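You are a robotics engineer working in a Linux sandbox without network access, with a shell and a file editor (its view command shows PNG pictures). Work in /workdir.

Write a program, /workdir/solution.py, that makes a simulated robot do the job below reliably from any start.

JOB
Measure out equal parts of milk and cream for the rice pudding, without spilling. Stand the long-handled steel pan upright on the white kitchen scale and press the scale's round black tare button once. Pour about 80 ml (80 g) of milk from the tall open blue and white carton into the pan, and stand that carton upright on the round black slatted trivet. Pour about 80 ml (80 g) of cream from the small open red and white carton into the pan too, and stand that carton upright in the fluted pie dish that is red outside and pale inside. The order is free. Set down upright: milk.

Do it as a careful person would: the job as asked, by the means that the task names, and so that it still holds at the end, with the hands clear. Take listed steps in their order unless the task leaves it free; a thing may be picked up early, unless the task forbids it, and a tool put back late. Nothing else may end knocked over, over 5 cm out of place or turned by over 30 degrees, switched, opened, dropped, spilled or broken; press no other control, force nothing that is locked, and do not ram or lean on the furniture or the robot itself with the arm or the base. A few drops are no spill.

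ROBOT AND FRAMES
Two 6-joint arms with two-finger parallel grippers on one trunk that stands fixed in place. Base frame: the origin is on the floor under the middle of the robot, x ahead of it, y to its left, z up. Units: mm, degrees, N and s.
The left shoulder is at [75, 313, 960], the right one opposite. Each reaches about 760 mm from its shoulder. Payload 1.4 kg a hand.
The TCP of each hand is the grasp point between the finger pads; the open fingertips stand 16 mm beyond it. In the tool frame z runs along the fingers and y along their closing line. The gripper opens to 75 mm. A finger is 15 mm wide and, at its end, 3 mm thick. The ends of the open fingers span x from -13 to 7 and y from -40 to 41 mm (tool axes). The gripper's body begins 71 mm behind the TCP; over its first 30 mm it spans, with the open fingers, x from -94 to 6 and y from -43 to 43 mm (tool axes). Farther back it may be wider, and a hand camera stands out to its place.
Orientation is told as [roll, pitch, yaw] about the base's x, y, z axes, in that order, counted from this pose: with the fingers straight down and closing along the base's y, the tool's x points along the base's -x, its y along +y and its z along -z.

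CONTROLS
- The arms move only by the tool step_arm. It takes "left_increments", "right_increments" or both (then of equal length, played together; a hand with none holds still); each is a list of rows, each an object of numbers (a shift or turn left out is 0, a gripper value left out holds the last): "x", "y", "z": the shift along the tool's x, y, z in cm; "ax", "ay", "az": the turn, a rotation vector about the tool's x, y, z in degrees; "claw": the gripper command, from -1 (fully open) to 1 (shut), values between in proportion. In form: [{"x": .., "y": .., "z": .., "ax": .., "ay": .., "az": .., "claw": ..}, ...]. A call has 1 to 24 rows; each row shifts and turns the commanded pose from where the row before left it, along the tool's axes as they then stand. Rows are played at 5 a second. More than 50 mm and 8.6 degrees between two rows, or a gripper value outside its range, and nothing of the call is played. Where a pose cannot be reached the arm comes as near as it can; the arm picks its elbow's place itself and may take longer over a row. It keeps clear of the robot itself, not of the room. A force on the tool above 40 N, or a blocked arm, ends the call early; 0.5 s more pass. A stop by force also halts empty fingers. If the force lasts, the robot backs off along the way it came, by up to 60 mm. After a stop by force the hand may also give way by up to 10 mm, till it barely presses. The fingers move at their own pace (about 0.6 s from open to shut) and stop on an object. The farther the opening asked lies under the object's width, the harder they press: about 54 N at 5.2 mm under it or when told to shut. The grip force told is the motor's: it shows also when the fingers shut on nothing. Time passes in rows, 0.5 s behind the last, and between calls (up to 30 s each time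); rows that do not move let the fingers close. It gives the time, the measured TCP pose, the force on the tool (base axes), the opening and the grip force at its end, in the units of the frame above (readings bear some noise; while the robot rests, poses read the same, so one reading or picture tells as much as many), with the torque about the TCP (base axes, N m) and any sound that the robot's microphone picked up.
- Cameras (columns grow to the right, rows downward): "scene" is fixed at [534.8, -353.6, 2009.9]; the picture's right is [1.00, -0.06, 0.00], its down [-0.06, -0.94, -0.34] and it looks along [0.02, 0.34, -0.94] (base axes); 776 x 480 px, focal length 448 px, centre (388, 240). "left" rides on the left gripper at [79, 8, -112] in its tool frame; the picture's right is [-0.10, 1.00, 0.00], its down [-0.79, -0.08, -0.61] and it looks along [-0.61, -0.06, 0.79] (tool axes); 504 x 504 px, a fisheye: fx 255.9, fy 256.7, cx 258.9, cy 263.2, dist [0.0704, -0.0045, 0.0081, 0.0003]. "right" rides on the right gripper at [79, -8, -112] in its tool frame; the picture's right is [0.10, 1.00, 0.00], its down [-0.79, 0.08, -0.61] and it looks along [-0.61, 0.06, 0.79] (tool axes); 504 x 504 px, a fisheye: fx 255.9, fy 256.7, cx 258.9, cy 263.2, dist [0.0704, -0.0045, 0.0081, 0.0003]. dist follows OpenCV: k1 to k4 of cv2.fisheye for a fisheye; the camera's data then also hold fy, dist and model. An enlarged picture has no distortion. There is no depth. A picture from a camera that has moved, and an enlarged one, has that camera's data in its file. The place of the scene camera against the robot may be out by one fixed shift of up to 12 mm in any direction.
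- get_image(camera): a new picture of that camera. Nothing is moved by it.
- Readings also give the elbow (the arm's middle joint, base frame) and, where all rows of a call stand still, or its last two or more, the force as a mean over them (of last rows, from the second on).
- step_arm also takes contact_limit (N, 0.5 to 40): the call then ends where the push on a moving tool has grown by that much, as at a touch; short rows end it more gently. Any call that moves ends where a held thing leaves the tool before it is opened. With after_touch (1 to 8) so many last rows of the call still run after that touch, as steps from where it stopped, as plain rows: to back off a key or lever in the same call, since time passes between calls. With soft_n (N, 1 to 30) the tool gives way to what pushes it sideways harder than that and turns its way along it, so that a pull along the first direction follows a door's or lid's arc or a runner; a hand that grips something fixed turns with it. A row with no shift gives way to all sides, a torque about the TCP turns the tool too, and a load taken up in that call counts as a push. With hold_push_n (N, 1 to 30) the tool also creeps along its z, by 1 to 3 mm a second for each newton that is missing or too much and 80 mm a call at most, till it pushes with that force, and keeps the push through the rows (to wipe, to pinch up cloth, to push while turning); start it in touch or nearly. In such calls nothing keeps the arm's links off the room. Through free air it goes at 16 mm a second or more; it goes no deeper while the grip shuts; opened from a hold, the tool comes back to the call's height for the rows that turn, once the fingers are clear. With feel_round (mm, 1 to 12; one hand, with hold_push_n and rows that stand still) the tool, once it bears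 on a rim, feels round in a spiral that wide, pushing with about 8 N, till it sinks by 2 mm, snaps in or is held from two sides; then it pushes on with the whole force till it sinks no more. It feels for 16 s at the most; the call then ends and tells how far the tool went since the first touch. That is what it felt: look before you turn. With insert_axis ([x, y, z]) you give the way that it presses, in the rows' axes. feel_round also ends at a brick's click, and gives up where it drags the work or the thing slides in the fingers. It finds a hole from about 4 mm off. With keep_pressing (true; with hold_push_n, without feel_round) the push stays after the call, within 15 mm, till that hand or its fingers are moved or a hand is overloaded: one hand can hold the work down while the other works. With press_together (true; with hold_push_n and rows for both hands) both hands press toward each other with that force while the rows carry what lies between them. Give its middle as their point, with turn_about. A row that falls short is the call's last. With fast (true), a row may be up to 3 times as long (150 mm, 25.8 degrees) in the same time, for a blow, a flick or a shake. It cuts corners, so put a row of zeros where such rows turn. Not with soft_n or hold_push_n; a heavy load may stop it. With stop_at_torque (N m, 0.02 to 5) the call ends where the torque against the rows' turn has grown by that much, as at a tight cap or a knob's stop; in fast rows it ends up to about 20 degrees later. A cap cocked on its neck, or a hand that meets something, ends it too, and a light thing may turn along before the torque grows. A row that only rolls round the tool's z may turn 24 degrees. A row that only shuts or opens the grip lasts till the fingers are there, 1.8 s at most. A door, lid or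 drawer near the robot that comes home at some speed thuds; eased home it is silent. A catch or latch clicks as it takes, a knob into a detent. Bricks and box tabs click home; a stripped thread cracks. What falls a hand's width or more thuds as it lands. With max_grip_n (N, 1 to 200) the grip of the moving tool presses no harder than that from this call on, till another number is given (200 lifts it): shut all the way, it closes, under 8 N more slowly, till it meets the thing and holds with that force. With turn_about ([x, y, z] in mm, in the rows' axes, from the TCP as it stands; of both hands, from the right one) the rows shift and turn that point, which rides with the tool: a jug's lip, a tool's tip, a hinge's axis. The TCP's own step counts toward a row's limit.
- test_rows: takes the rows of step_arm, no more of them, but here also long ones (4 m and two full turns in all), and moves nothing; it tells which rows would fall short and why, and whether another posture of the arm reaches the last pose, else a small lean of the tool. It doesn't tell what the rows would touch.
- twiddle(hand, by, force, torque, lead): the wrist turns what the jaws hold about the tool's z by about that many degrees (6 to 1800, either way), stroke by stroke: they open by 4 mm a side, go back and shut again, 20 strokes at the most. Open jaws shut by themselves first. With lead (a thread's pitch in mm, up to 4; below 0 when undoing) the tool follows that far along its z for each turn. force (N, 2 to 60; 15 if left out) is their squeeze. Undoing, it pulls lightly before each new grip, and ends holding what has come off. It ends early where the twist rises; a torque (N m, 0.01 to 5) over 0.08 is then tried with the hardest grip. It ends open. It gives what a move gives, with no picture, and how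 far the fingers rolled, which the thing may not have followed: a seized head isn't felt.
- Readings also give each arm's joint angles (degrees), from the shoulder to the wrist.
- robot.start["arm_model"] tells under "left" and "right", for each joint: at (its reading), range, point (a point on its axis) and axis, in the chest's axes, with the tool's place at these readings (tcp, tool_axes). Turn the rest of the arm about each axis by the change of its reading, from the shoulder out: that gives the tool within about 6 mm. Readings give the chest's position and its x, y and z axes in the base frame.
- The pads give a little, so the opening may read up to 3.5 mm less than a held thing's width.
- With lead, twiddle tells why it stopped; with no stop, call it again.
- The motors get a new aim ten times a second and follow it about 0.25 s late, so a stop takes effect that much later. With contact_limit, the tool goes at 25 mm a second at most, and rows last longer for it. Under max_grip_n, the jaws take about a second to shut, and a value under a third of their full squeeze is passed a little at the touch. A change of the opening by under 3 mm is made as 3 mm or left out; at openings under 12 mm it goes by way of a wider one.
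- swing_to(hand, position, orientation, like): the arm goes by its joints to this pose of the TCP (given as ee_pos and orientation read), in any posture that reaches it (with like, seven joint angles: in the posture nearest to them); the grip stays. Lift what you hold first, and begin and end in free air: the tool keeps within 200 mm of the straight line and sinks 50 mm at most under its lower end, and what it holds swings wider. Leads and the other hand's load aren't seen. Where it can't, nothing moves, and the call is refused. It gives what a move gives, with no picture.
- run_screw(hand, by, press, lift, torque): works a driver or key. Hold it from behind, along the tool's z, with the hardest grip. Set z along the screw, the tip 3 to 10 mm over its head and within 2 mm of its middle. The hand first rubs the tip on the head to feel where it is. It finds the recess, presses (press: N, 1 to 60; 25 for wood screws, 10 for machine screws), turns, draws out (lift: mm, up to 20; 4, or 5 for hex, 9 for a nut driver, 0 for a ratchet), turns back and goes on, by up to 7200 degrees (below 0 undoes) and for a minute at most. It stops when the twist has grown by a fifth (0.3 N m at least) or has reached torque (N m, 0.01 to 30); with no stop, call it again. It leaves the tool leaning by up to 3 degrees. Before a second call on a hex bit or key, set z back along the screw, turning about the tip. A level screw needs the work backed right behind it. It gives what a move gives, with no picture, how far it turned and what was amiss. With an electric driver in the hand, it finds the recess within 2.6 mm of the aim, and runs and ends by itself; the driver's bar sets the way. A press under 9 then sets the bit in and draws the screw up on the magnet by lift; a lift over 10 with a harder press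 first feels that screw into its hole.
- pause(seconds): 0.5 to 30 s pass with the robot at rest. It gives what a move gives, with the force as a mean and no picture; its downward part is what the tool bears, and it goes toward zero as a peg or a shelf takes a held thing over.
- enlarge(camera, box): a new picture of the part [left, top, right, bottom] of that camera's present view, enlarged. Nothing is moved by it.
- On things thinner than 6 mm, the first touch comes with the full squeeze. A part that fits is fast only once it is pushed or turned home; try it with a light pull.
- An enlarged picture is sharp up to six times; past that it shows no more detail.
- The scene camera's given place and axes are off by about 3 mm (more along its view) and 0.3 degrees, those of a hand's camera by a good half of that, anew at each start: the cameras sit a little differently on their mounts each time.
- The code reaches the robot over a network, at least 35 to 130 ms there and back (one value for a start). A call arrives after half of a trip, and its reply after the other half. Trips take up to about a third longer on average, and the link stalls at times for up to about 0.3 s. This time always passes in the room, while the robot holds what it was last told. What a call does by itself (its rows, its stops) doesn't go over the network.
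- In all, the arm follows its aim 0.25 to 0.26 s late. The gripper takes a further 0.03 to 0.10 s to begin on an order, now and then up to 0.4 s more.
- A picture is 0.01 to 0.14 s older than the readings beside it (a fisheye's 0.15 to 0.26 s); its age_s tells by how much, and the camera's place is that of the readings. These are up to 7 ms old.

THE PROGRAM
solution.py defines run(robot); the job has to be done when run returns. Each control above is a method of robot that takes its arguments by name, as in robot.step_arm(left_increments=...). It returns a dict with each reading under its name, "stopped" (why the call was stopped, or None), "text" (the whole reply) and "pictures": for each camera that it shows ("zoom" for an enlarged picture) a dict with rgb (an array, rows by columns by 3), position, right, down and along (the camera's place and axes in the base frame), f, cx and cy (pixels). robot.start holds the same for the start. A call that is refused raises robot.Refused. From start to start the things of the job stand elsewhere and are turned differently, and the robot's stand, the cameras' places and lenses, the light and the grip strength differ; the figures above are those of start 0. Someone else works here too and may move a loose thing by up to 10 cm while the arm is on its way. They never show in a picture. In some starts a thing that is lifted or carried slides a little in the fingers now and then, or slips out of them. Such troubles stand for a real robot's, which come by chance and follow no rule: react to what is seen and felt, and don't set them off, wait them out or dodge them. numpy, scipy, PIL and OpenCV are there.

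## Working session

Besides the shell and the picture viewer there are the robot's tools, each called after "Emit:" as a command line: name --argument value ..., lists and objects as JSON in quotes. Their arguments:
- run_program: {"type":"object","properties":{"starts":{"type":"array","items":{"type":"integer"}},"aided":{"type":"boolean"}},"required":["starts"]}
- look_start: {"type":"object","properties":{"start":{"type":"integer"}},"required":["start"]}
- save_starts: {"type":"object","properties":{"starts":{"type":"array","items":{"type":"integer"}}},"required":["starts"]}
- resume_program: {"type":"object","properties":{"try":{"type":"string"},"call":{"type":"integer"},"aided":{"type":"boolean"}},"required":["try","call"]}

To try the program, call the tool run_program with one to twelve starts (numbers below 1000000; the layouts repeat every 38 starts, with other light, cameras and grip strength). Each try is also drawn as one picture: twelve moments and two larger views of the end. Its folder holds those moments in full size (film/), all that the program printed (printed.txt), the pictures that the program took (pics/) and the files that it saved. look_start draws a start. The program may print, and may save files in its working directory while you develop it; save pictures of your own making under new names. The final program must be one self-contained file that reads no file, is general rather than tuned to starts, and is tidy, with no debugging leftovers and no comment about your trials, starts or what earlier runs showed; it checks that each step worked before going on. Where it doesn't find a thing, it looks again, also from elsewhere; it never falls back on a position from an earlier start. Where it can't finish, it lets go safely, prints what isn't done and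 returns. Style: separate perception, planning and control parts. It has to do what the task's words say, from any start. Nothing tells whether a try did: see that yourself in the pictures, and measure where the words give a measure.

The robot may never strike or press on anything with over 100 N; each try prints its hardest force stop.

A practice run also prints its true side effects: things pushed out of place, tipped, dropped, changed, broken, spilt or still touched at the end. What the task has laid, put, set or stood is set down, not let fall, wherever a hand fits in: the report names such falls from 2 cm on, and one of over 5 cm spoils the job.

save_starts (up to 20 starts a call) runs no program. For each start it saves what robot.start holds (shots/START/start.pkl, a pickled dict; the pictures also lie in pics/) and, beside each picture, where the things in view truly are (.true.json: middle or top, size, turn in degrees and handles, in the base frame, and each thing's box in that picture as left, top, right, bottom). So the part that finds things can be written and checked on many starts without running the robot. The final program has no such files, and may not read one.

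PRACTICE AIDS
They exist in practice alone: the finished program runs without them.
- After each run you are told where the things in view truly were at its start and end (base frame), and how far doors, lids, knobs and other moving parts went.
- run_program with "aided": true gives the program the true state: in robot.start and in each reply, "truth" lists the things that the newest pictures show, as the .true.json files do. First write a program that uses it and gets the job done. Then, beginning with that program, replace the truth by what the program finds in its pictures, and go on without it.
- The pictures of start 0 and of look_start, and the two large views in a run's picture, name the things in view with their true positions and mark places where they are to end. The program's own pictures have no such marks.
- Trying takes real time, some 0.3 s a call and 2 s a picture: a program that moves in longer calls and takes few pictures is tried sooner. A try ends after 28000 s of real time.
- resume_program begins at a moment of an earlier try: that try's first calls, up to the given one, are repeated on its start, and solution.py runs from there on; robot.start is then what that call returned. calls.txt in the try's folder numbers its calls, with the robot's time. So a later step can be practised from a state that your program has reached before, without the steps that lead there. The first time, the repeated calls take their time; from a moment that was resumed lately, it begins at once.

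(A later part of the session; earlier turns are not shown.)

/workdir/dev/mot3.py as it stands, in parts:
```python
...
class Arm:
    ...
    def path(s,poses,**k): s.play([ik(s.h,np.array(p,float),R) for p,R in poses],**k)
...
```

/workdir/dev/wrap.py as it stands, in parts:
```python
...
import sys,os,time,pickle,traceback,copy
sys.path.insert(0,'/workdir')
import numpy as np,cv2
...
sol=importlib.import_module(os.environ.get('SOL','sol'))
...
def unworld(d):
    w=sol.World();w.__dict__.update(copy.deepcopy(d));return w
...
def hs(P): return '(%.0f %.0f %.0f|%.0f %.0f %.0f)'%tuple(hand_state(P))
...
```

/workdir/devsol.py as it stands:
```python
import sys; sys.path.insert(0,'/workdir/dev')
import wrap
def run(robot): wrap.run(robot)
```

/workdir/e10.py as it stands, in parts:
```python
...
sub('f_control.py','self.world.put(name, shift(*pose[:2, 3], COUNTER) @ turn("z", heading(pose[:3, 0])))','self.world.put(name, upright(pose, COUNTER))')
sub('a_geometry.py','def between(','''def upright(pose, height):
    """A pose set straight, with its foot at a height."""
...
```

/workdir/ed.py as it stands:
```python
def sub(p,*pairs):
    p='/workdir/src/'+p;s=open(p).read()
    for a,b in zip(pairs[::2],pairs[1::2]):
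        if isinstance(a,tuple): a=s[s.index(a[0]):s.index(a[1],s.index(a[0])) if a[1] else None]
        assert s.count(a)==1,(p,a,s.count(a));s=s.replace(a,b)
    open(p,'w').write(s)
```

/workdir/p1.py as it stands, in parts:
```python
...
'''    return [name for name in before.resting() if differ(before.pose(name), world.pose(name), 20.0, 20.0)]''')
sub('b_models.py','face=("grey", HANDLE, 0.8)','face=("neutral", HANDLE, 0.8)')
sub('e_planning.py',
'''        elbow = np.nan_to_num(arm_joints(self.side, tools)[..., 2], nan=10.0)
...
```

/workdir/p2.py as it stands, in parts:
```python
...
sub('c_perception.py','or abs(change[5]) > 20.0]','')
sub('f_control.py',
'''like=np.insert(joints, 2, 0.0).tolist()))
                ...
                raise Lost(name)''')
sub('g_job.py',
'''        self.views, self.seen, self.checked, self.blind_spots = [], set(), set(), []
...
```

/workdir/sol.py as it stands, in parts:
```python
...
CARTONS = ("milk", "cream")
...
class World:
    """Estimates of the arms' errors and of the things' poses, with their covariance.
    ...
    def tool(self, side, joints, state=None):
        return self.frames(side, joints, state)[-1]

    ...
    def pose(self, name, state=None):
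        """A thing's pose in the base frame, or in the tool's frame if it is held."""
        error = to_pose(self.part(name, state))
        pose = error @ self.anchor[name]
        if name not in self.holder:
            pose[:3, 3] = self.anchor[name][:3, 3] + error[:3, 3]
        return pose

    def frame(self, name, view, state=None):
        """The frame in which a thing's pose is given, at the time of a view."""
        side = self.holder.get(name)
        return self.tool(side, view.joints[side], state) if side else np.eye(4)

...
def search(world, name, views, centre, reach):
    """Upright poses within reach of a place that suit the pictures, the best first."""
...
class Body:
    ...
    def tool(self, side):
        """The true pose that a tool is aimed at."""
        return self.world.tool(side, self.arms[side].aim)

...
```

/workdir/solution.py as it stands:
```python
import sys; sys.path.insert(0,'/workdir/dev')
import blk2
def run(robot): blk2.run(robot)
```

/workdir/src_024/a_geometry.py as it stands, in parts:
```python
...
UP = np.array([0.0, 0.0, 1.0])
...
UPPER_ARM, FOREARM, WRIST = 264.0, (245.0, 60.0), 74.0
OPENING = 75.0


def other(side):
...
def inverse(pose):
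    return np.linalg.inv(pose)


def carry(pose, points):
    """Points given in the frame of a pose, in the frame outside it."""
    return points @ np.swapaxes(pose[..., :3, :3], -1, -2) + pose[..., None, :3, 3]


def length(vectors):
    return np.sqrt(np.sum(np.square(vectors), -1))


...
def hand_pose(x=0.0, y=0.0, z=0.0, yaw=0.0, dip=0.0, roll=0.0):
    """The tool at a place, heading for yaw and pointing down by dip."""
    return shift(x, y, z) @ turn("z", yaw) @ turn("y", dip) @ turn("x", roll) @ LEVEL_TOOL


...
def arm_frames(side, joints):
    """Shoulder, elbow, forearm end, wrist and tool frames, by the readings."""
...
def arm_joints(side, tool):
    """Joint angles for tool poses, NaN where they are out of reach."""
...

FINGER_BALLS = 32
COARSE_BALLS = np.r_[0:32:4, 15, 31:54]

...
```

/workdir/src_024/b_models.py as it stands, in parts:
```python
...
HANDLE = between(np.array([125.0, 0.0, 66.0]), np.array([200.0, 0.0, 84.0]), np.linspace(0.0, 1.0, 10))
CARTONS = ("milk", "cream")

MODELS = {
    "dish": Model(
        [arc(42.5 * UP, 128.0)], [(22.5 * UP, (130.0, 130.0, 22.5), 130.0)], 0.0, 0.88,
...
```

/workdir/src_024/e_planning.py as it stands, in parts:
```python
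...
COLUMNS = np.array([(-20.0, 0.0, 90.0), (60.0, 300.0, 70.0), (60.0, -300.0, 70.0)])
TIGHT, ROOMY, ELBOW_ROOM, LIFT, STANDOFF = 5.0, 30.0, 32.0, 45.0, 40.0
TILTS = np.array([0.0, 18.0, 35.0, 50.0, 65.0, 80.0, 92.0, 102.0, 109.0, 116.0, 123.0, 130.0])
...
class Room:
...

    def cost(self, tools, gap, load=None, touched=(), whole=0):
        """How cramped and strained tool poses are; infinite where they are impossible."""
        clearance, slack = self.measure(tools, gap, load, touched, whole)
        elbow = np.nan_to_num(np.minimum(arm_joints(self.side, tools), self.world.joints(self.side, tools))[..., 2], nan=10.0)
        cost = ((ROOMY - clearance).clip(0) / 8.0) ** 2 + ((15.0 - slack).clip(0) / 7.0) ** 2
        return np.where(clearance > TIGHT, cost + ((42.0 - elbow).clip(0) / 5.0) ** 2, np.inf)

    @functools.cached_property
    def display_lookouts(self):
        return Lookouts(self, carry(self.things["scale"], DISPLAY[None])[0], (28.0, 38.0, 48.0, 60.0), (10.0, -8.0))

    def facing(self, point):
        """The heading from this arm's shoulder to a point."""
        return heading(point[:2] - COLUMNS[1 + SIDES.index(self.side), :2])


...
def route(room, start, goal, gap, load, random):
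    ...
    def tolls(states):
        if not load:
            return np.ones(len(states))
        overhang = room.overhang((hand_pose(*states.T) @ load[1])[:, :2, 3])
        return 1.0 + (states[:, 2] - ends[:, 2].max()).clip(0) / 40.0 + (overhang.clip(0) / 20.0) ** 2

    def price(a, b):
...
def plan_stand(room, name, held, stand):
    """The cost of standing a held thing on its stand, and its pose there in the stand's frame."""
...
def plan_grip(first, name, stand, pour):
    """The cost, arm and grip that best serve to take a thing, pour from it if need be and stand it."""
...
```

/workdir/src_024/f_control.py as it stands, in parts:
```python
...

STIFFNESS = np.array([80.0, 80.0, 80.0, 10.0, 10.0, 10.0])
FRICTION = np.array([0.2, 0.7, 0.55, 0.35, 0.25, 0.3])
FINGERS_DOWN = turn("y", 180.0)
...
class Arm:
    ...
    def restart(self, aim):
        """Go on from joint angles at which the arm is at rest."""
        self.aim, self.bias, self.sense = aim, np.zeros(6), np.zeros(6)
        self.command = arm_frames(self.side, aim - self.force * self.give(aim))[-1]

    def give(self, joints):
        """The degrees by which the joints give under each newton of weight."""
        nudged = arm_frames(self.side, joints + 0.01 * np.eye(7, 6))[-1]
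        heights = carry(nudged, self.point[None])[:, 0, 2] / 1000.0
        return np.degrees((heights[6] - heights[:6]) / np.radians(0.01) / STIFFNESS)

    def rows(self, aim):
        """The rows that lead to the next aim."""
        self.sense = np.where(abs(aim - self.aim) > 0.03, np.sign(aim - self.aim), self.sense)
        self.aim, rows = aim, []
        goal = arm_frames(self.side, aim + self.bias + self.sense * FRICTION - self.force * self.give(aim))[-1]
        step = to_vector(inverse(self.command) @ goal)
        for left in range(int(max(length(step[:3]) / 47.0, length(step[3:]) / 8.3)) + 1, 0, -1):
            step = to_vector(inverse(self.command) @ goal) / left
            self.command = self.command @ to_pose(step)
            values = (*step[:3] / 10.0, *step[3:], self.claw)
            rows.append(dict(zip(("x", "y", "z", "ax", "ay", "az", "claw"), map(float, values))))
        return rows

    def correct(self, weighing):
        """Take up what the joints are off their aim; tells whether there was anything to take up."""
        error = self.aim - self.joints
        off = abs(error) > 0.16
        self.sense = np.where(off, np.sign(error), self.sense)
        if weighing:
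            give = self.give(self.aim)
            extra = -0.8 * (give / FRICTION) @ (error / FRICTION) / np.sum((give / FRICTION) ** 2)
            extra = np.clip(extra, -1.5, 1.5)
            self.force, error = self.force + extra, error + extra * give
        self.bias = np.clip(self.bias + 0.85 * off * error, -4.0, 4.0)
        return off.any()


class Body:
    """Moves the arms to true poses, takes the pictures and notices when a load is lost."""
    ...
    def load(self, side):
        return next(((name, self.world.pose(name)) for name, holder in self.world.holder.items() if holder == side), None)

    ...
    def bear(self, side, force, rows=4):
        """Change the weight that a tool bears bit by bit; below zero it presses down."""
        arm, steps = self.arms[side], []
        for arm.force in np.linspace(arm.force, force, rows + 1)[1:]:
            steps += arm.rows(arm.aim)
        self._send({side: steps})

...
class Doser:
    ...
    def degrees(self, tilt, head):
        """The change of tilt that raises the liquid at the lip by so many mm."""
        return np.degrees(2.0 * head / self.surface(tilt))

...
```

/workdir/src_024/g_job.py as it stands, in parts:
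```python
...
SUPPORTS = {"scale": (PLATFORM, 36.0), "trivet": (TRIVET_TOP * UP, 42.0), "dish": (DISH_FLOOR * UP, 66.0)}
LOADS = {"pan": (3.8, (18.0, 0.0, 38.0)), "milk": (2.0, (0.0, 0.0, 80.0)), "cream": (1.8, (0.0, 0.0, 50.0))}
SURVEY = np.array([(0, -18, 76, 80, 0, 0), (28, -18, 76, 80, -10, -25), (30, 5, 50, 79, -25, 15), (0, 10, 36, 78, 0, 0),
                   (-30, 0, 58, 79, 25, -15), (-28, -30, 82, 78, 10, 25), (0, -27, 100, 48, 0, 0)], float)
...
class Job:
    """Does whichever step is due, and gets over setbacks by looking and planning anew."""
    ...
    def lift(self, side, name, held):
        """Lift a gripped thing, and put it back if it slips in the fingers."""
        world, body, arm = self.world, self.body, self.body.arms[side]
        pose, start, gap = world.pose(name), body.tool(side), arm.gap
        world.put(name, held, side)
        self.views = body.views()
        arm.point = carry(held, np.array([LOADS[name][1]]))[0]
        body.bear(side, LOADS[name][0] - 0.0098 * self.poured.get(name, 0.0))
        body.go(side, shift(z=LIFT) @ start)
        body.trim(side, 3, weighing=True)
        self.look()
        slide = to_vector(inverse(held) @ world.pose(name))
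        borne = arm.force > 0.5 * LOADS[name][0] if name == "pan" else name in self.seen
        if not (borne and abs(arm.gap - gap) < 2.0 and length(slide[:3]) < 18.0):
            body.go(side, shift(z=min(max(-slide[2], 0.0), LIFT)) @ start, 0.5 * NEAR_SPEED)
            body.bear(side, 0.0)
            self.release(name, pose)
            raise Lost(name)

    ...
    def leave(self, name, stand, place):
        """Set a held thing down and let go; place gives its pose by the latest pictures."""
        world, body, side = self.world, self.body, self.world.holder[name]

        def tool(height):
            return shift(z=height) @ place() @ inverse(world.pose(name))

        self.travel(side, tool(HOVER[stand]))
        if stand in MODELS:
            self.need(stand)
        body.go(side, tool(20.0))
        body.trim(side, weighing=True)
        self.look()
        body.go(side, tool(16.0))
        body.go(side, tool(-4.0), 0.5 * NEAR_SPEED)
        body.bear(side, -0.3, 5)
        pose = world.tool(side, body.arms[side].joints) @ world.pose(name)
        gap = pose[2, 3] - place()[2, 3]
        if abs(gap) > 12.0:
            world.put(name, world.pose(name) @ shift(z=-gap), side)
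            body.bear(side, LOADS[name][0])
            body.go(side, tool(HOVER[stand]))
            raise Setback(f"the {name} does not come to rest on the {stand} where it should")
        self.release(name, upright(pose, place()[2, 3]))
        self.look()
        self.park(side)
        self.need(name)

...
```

```bash
cd /workdir && cat > /tmp/e1.py <<'EOF'
import sys;sys.path.insert(0,'/workdir')
from ed import sub
sub('a_geometry.py',
'''OPENING = 75.0

''','''STIFFNESS = np.array([80.0, 80.0, 80.0, 10.0, 10.0, 10.0])  # N m for each radian that a joint gives
OPENING = 75.0

''',
'''FINGER_BALLS = 32
''','''def give(side, joints, point):
    """The degrees by which the joints give under each newton of weight at a point in the tool's frame."""
    nudged = arm_frames(side, joints[..., None, :] + 0.01 * np.eye(7, 6))[-1]
    heights = carry(nudged, point[None])[..., 0, 2] / 1000.0
    return np.degrees((heights[..., 6:] - heights[..., :6]) / np.radians(0.01) / STIFFNESS)


FINGER_BALLS = 32
''')
sub('b_models.py',
'''CARTONS = ("milk", "cream")
''','''CARTONS = ("milk", "cream")
WEIGHTS = {"pan": 3.8, "milk": 2.0, "cream": 1.8}
MASS_CENTRES = {"pan": np.array([[18.0, 0.0, 38.0]]), "milk": 80.0 * UP[None], "cream": 50.0 * UP[None]}
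''')
sub('f_control.py',
'''STIFFNESS = np.array([80.0, 80.0, 80.0, 10.0, 10.0, 10.0])
''','',
('''    def give(self, joints):''','''    def rows(self, aim):'''),'',
'aim - self.force * self.give(aim))[-1]\n\n','aim - self.force * give(self.side, aim, self.point))[-1]\n\n',
'''        goal = arm_frames(self.side, aim + self.bias + self.sense * FRICTION - self.force * self.give(aim))[-1]
''','''        lead = self.bias + self.sense * FRICTION - self.force * give(self.side, aim, self.point)
        goal = arm_frames(self.side, aim + lead)[-1]
''',
'''            give = self.give(self.aim)
            extra = -0.8 * (give / FRICTION) @ (error / FRICTION) / np.sum((give / FRICTION) ** 2)
            extra = np.clip(extra, -1.5, 1.5)
            self.force, error = self.force + extra, error + extra * give
''','''            sag = give(self.side, self.aim, self.point)
            extra = np.clip(-0.8 * (sag / FRICTION) @ (error / FRICTION) / np.sum((sag / FRICTION) ** 2), -1.5, 1.5)
            self.force, error = self.force + extra, error + extra * sag
''')
sub('g_job.py',
'''LOADS = {"pan": (3.8, (18.0, 0.0, 38.0)), "milk": (2.0, (0.0, 0.0, 80.0)), "cream": (1.8, (0.0, 0.0, 50.0))}
''','',
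'carry(held, np.array([LOADS[name][1]]))[0]','carry(held, MASS_CENTRES[name])[0]',
'body.bear(side, LOADS[name][0] - 0.0098','body.bear(side, WEIGHTS[name] - 0.0098',
'0.5 * LOADS[name][0]','0.5 * WEIGHTS[name]',
'body.bear(side, LOADS[name][0])','body.bear(side, WEIGHTS[name])')
sub('e_planning.py',
'''    def cost(self, tools, gap, load=None, touched=(), whole=0):
''','''    def strain(self, tools, load):
        """A cost for poses at which a loaded tool hangs so far from its command that the arm may count as blocked."""
        joints = self.world.joints(self.side, tools)
        sag = WEIGHTS[load[0]] * give(self.side, joints, carry(load[1], MASS_CENTRES[load[0]])[0])
        lag = length((arm_frames(self.side, joints - sag)[-1] - tools)[..., :3, 3])
        return np.nan_to_num(((lag - SAFE_LAG).clip(0) / 2.2) ** 2)

    def cost(self, tools, gap, load=None, touched=(), whole=0):
''',
('''        elbow = np.nan_to_num(np.minimum(arm_joints''','''    @functools.cached_property'''),
'''        possible, cost = clearance > TIGHT, np.full(slack.shape, np.inf)
        tools, clearance, slack = tools[possible], clearance[possible], slack[possible]
        elbow = np.minimum(np.nan_to_num(arm_joints(self.side, tools), nan=10.0), self.world.joints(self.side, tools))[:, 2]
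        cost[possible] = (((ROOMY - clearance).clip(0) / 8.0) ** 2 + ((15.0 - slack).clip(0) / 7.0) ** 2
                          + ((42.0 - elbow).clip(0) / 5.0) ** 2 + (self.strain(tools, load) if load else 0.0))
        return cost

''',
'TIGHT, ROOMY, ELBOW_ROOM, LIFT, STANDOFF = 5.0, 30.0, 32.0, 45.0, 40.0','TIGHT, ROOMY, ELBOW_ROOM, LIFT, STANDOFF, SAFE_LAG = 5.0, 30.0, 32.0, 45.0, 40.0, 62.0',
'''        overhang = room.overhang((hand_pose(*states.T) @ load[1])[:, :2, 3])
        return 1.0 + (states[:, 2] - ends[:, 2].max()).clip(0) / 40.0 + (overhang.clip(0) / 20.0) ** 2
''','''        tools, rise = hand_pose(*states.T), states[:, 2] - ends[:, 2].max()
        overhang = room.overhang((tools @ load[1])[:, :2, 3])
        return 1.0 + rise.clip(0) / 40.0 + (overhang.clip(0) / 20.0) ** 2 + room.strain(tools, load) / 5.0
''')
EOF
python /tmp/e1.py && ./build.sh && cat > g4.py <<'EOF'
"""plan the pan grip from the post-survey snapshot of each run, with and without strain"""
import pickle,sys,glob,time
sys.path.insert(0,'dev')
import sol
from sol import *
import wrap as W
np.set_printoptions(precision=1,suppress=True,linewidth=200)
def job(path):
    d=pickle.load(open(path,'rb'));j=Job.__new__(Job);j.world=W.unworld(d['w']);j.__dict__.update(d['job'])
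    b=j.body=Body.__new__(Body);b.world,b.arms=j.world,d['arms'];return j
def lag(room,tools,load):
    q=room.world.joints(room.side,tools);s=WEIGHTS[load[0]]*give(room.side,q,carry(load[1],MASS_CENTRES[load[0]])[0])
    return length((arm_frames(room.side,q-s)[-1]-tools)[...,:3,3])
if __name__=='__main__':
  for r in sys.argv[1:]:
    f=sorted(glob.glob(f'runs/{r}/looks/0[1-9]*s.pkl'))[0];j=job(f);w=j.world
    for lim in (999.,62.):
        sol.SAFE_LAG=lim;t=time.time()
        room=j.room('left' if w.pose('pan')[1,3]>0 else 'right',parked=True)
        c,h,g=plan_grip(room,'pan','scale',False)
        if h is None: print(r,lim,'none');continue
        room=j.room(h,True);c2,p=plan_stand(room,'pan',inverse(g),'scale');T=w.pose('scale')@p@g
        print(r,lim,'cost %.1f'%c,h,W.hs(g),'at',W.hs(T),'lag %.0f %.0f'%(lag(room,w.pose('pan')@g,('pan',inverse(g))),lag(room,T,('pan',inverse(g)))),'%.1fs'%(time.time()-t))
EOF
python g4.py 024_start76 019_start0 024_start70 023_start26 019_start7 023_start32 019_start53 024_start34 024_start63 024_start68
```

```text
024_start76 999.0 cost 2.8 left (-59 -22 61|-68 34 12) at (521 -47 979|-69 34 12) lag 50 76 1.2s
024_start76 62.0 cost 3.5 left (-63 -0 61|-90 27 11) at (518 -26 979|-91 26 11) lag 64 62 1.1s
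019_start0 999.0 cost 2.8 left (-62 -11 61|-78 34 12) at (516 -36 979|-79 34 12) lag 56 71 1.2s
019_start0 62.0 cost 4.3 left (-63 -0 61|-90 27 11) at (515 -25 979|-90 27 11) lag 65 63 1.2s
024_start70 999.0 cost 2.8 left (-48 -41 61|-48 34 12) at (516 -65 979|-48 34 12) lag 33 65 1.4s
024_start70 62.0 cost 2.8 left (32 55 61|-32 34 -12) at (596 29 979|-32 35 -12) lag 40 61 1.3s
023_start26 999.0 cost 2.8 left (-41 -48 61|-38 34 12) at (533 -15 979|-38 34 12) lag 29 67 1.3s
023_start26 62.0 cost 2.8 left (-62 -11 61|-78 34 12) at (511 23 979|-78 34 12) lag 48 58 1.3s
019_start7 999.0 cost 7.7 left (-48 -41 61|-50 27 11) at (624 -53 979|-50 27 11) lag 29 63 0.7s
019_start7 62.0 cost 7.7 left (-48 -41 61|-50 27 11) at (624 -53 979|-50 27 11) lag 29 63 0.8s
023_start32 999.0 cost 2.8 left (-55 -32 61|-58 34 12) at (514 -57 979|-58 34 12) lag 33 63 1.4s
023_start32 62.0 cost 2.8 left (-62 -11 61|-78 34 12) at (507 -36 979|-79 34 12) lag 41 58 1.3s
019_start53 999.0 cost 2.8 right (0 63 61|-2 34 -12) at (572 -57 979|-2 35 -12) lag 60 50 1.7s
019_start53 62.0 cost 2.8 right (0 63 61|-2 34 -12) at (572 -57 979|-2 35 -12) lag 60 50 1.4s
024_start34 999.0 cost 2.8 left (-55 -32 61|-58 34 12) at (543 -51 979|-58 34 12) lag 31 59 1.3s
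024_start34 62.0 cost 2.8 left (-55 -32 61|-58 34 12) at (543 -51 979|-58 34 12) lag 31 59 1.3s
024_start63 999.0 cost 9.2 left (-48 -41 61|-50 27 11) at (603 -48 980|-50 27 11) lag 30 56 0.7s
024_start63 62.0 cost 9.2 left (-48 -41 61|-50 27 11) at (603 -48 980|-50 27 11) lag 30 56 0.7s
024_start68 999.0 cost 12.3 left (-48 -41 61|-51 22 11) at (641 -54 979|-51 22 11) lag 18 44 0.7s
024_start68 62.0 cost 12.3 left (-48 -41 61|-51 22 11) at (641 -54 979|-51 22 11) lag 18 44 0.7s
```

```bash
cd /workdir && sed -i 's/45.0, 40.0, 62.0/45.0, 40.0, 60.0/; s/(lag - SAFE_LAG).clip(0) \/ 2.2/(lag - SAFE_LAG).clip(0) \/ 2.5/' src/e_planning.py && ./build.sh && cat > g5.py <<'EOF'
import pickle,sys,glob,os,re
sys.path.insert(0,'dev')
from sol import *
np.set_printoptions(precision=1,suppress=True,linewidth=200)
out=[]
for d in sorted(glob.glob('runs/019_start*')+glob.glob('runs/023_start*')+glob.glob('runs/024_start*')):
    F={int(l.split()[0]):float(re.search(r' F(-?[\d.]+) gap',l)[1]) for l in open(d+'/log.txt') if ' held[' in l}
    best={}
    for f in sorted(glob.glob(d+'/looks/[0-9][0-9][0-9].pkl')):
        n=int(os.path.basename(f)[:3])
        if n not in F: continue
        L=pickle.load(open(f,'rb'));w=World();w.__dict__.update(L['w'])
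        for name,h in w.holder.items():
            if name=='pan': continue
            q=L['v'][0]['joints'][h]
            cmd=arm_frames(h,q-F[n]*give(h,q,carry(w.pose(name),MASS_CENTRES[name])[0]))[-1][:3,3]
            best.setdefault(name,[]).append((length(w.tool(h,q)[:3,3]-cmd),F[n]))
    for name,b in best.items(): out.append((np.max(b,0),d,name,np.array(b)[:,0]))
for m,d,e,b in sorted(out,key=lambda x:-x[0][0])[:10]: print(d,m,e,b.round()[:12])
for n in CARTONS: print(n,np.sort([m[1] for m,d,e,b in out if e==n]))
EOF
python g5.py; grep -h ' grip ' runs/0{19,23,24}*/log.txt | grep ' 61|' | awk '{print $5,$6,$7,$8,$9,$10}' | sort | uniq -c | sort -rn
```

```text
runs/019_start0 [66.6  2. ] milk [65. 65. 65. 63. 62. 67. 45. 42. 37. 25.]
runs/024_start33 [51.   2.5] milk [50. 51. 51. 43. 33. 40. 47. 42.]
runs/023_start20 [50.9  2.2] milk [50. 51. 47. 34. 40. 37. 38.]
runs/023_start26 [49.2  2.5] milk [28. 47. 49. 49. 46. 37. 40. 39. 36.]
runs/023_start32 [47.9  2.8] milk [46. 48. 39. 31. 31. 32.]
runs/023_start26 [47.5  2.8] cream [29. 30. 46. 47. 45. 44. 46. 46. 47.]
runs/024_start34 [47.2  2.3] milk [47. 47. 45. 42. 40. 33. 32.]
runs/024_start70 [46.5  2.1] cream [39. 40. 46. 45. 45. 42. 44. 46. 44.]
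runs/024_start54 [44.6  2.1] milk [42. 44. 45. 43. 29. 35. 37. 35.]
runs/024_start70 [44.5  2.2] milk [44. 45. 44. 40. 35. 30. 30.]
milk [1.6 1.8 1.9 1.9 2.  2.  2.  2.  2.1 2.1 2.1 2.1 2.1 2.1 2.2 2.2 2.3 2.3 2.3 2.3 2.3 2.4 2.4 2.4 2.4 2.5 2.5 2.5 2.5 2.5 2.6 2.6 2.6 2.8]
cream [1.3 1.4 1.5 1.6 1.6 1.7 1.7 1.7 1.8 1.8 1.8 1.8 1.8 1.9 1.9 2.  2.  2.  2.  2.  2.  2.1 2.1 2.1 2.2 2.2 2.3 2.3 2.4 2.8]
      9 left (-62 -11 61|-78 34 12)
      9 left (-55 -32 61|-58 34 12)
      4 left (-48 -41 61|-48 34 12)
      3 left (-59 -22 61|-68 34 12)
      2 right (-48 -41 61|-48 34 12)
      2 right (-41 -48 61|-38 34 12)
      2 left (-48 -41 61|-51 22 11)
      2 left (-48 -41 61|-50 27 11)
      1 right (0 63 61|-2 34 -12)
      1 left (-63 -0 61|-88 34 12)
      1 left (-41 -48 61|-38 34 12)
```

```bash
cd /workdir && (python sim.py 0 0 7 25 30 > /tmp/s1.txt &  python sim.py 3 4 13 20 11 > /tmp/s2.txt; wait); cat /tmp/s1.txt /tmp/s2.txt; cp devsol.py solution.py; rm -rf src_028; cp -r src src_028
```

```text
0 0 Done: 76 g of milk and 79 g of cream are in the pan.
    t360 calls 177 pics 203 cpu 11 g155 ['l:pan', 'l:milk', 'r:cream']
7 0 Done: 77 g of milk and 80 g of cream are in the pan.
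    t355 calls 171 pics 200 cpu 10 g157 ['l:pan', 'l:milk', 'r:cream']
25 0 Done: 77 g of milk and 80 g of cream are in the pan.
    t372 calls 184 pics 210 cpu 7 g157 ['l:pan', 'l:milk', 'r:cream']
30 0 Done: 76 g of milk and 79 g of cream are in the pan.
    t360 calls 174 pics 202 cpu 10 g155 ['l:pan', 'l:milk', 'r:cream']
4 3 Done: 76 g of milk and 79 g of cream are in the pan.
    t362 calls 178 pics 209 cpu 15 g155 ['r:pan', 'r:milk', 'r:cream']
13 3 Done: 76 g of milk and 80 g of cream are in the pan.
    t366 calls 176 pics 209 cpu 11 g156 ['l:pan', 'l:milk', 'MOVE dish', '!dish', 'r:cream']
20 3 Done: 76 g of milk and 79 g of cream are in the pan.
    t378 calls 178 pics 218 cpu 11 g155 ['r:pan', 'MOVE milk', '!milk', 'l:milk', 'r:cream']
11 3 Done: 77 g of milk and 78 g of cream are in the pan.
    t388 calls 186 pics 222 cpu 12 g155 ['r:pan', 'MOVE trivet', '!trivet', 'l:milk', 'r:cream']
```

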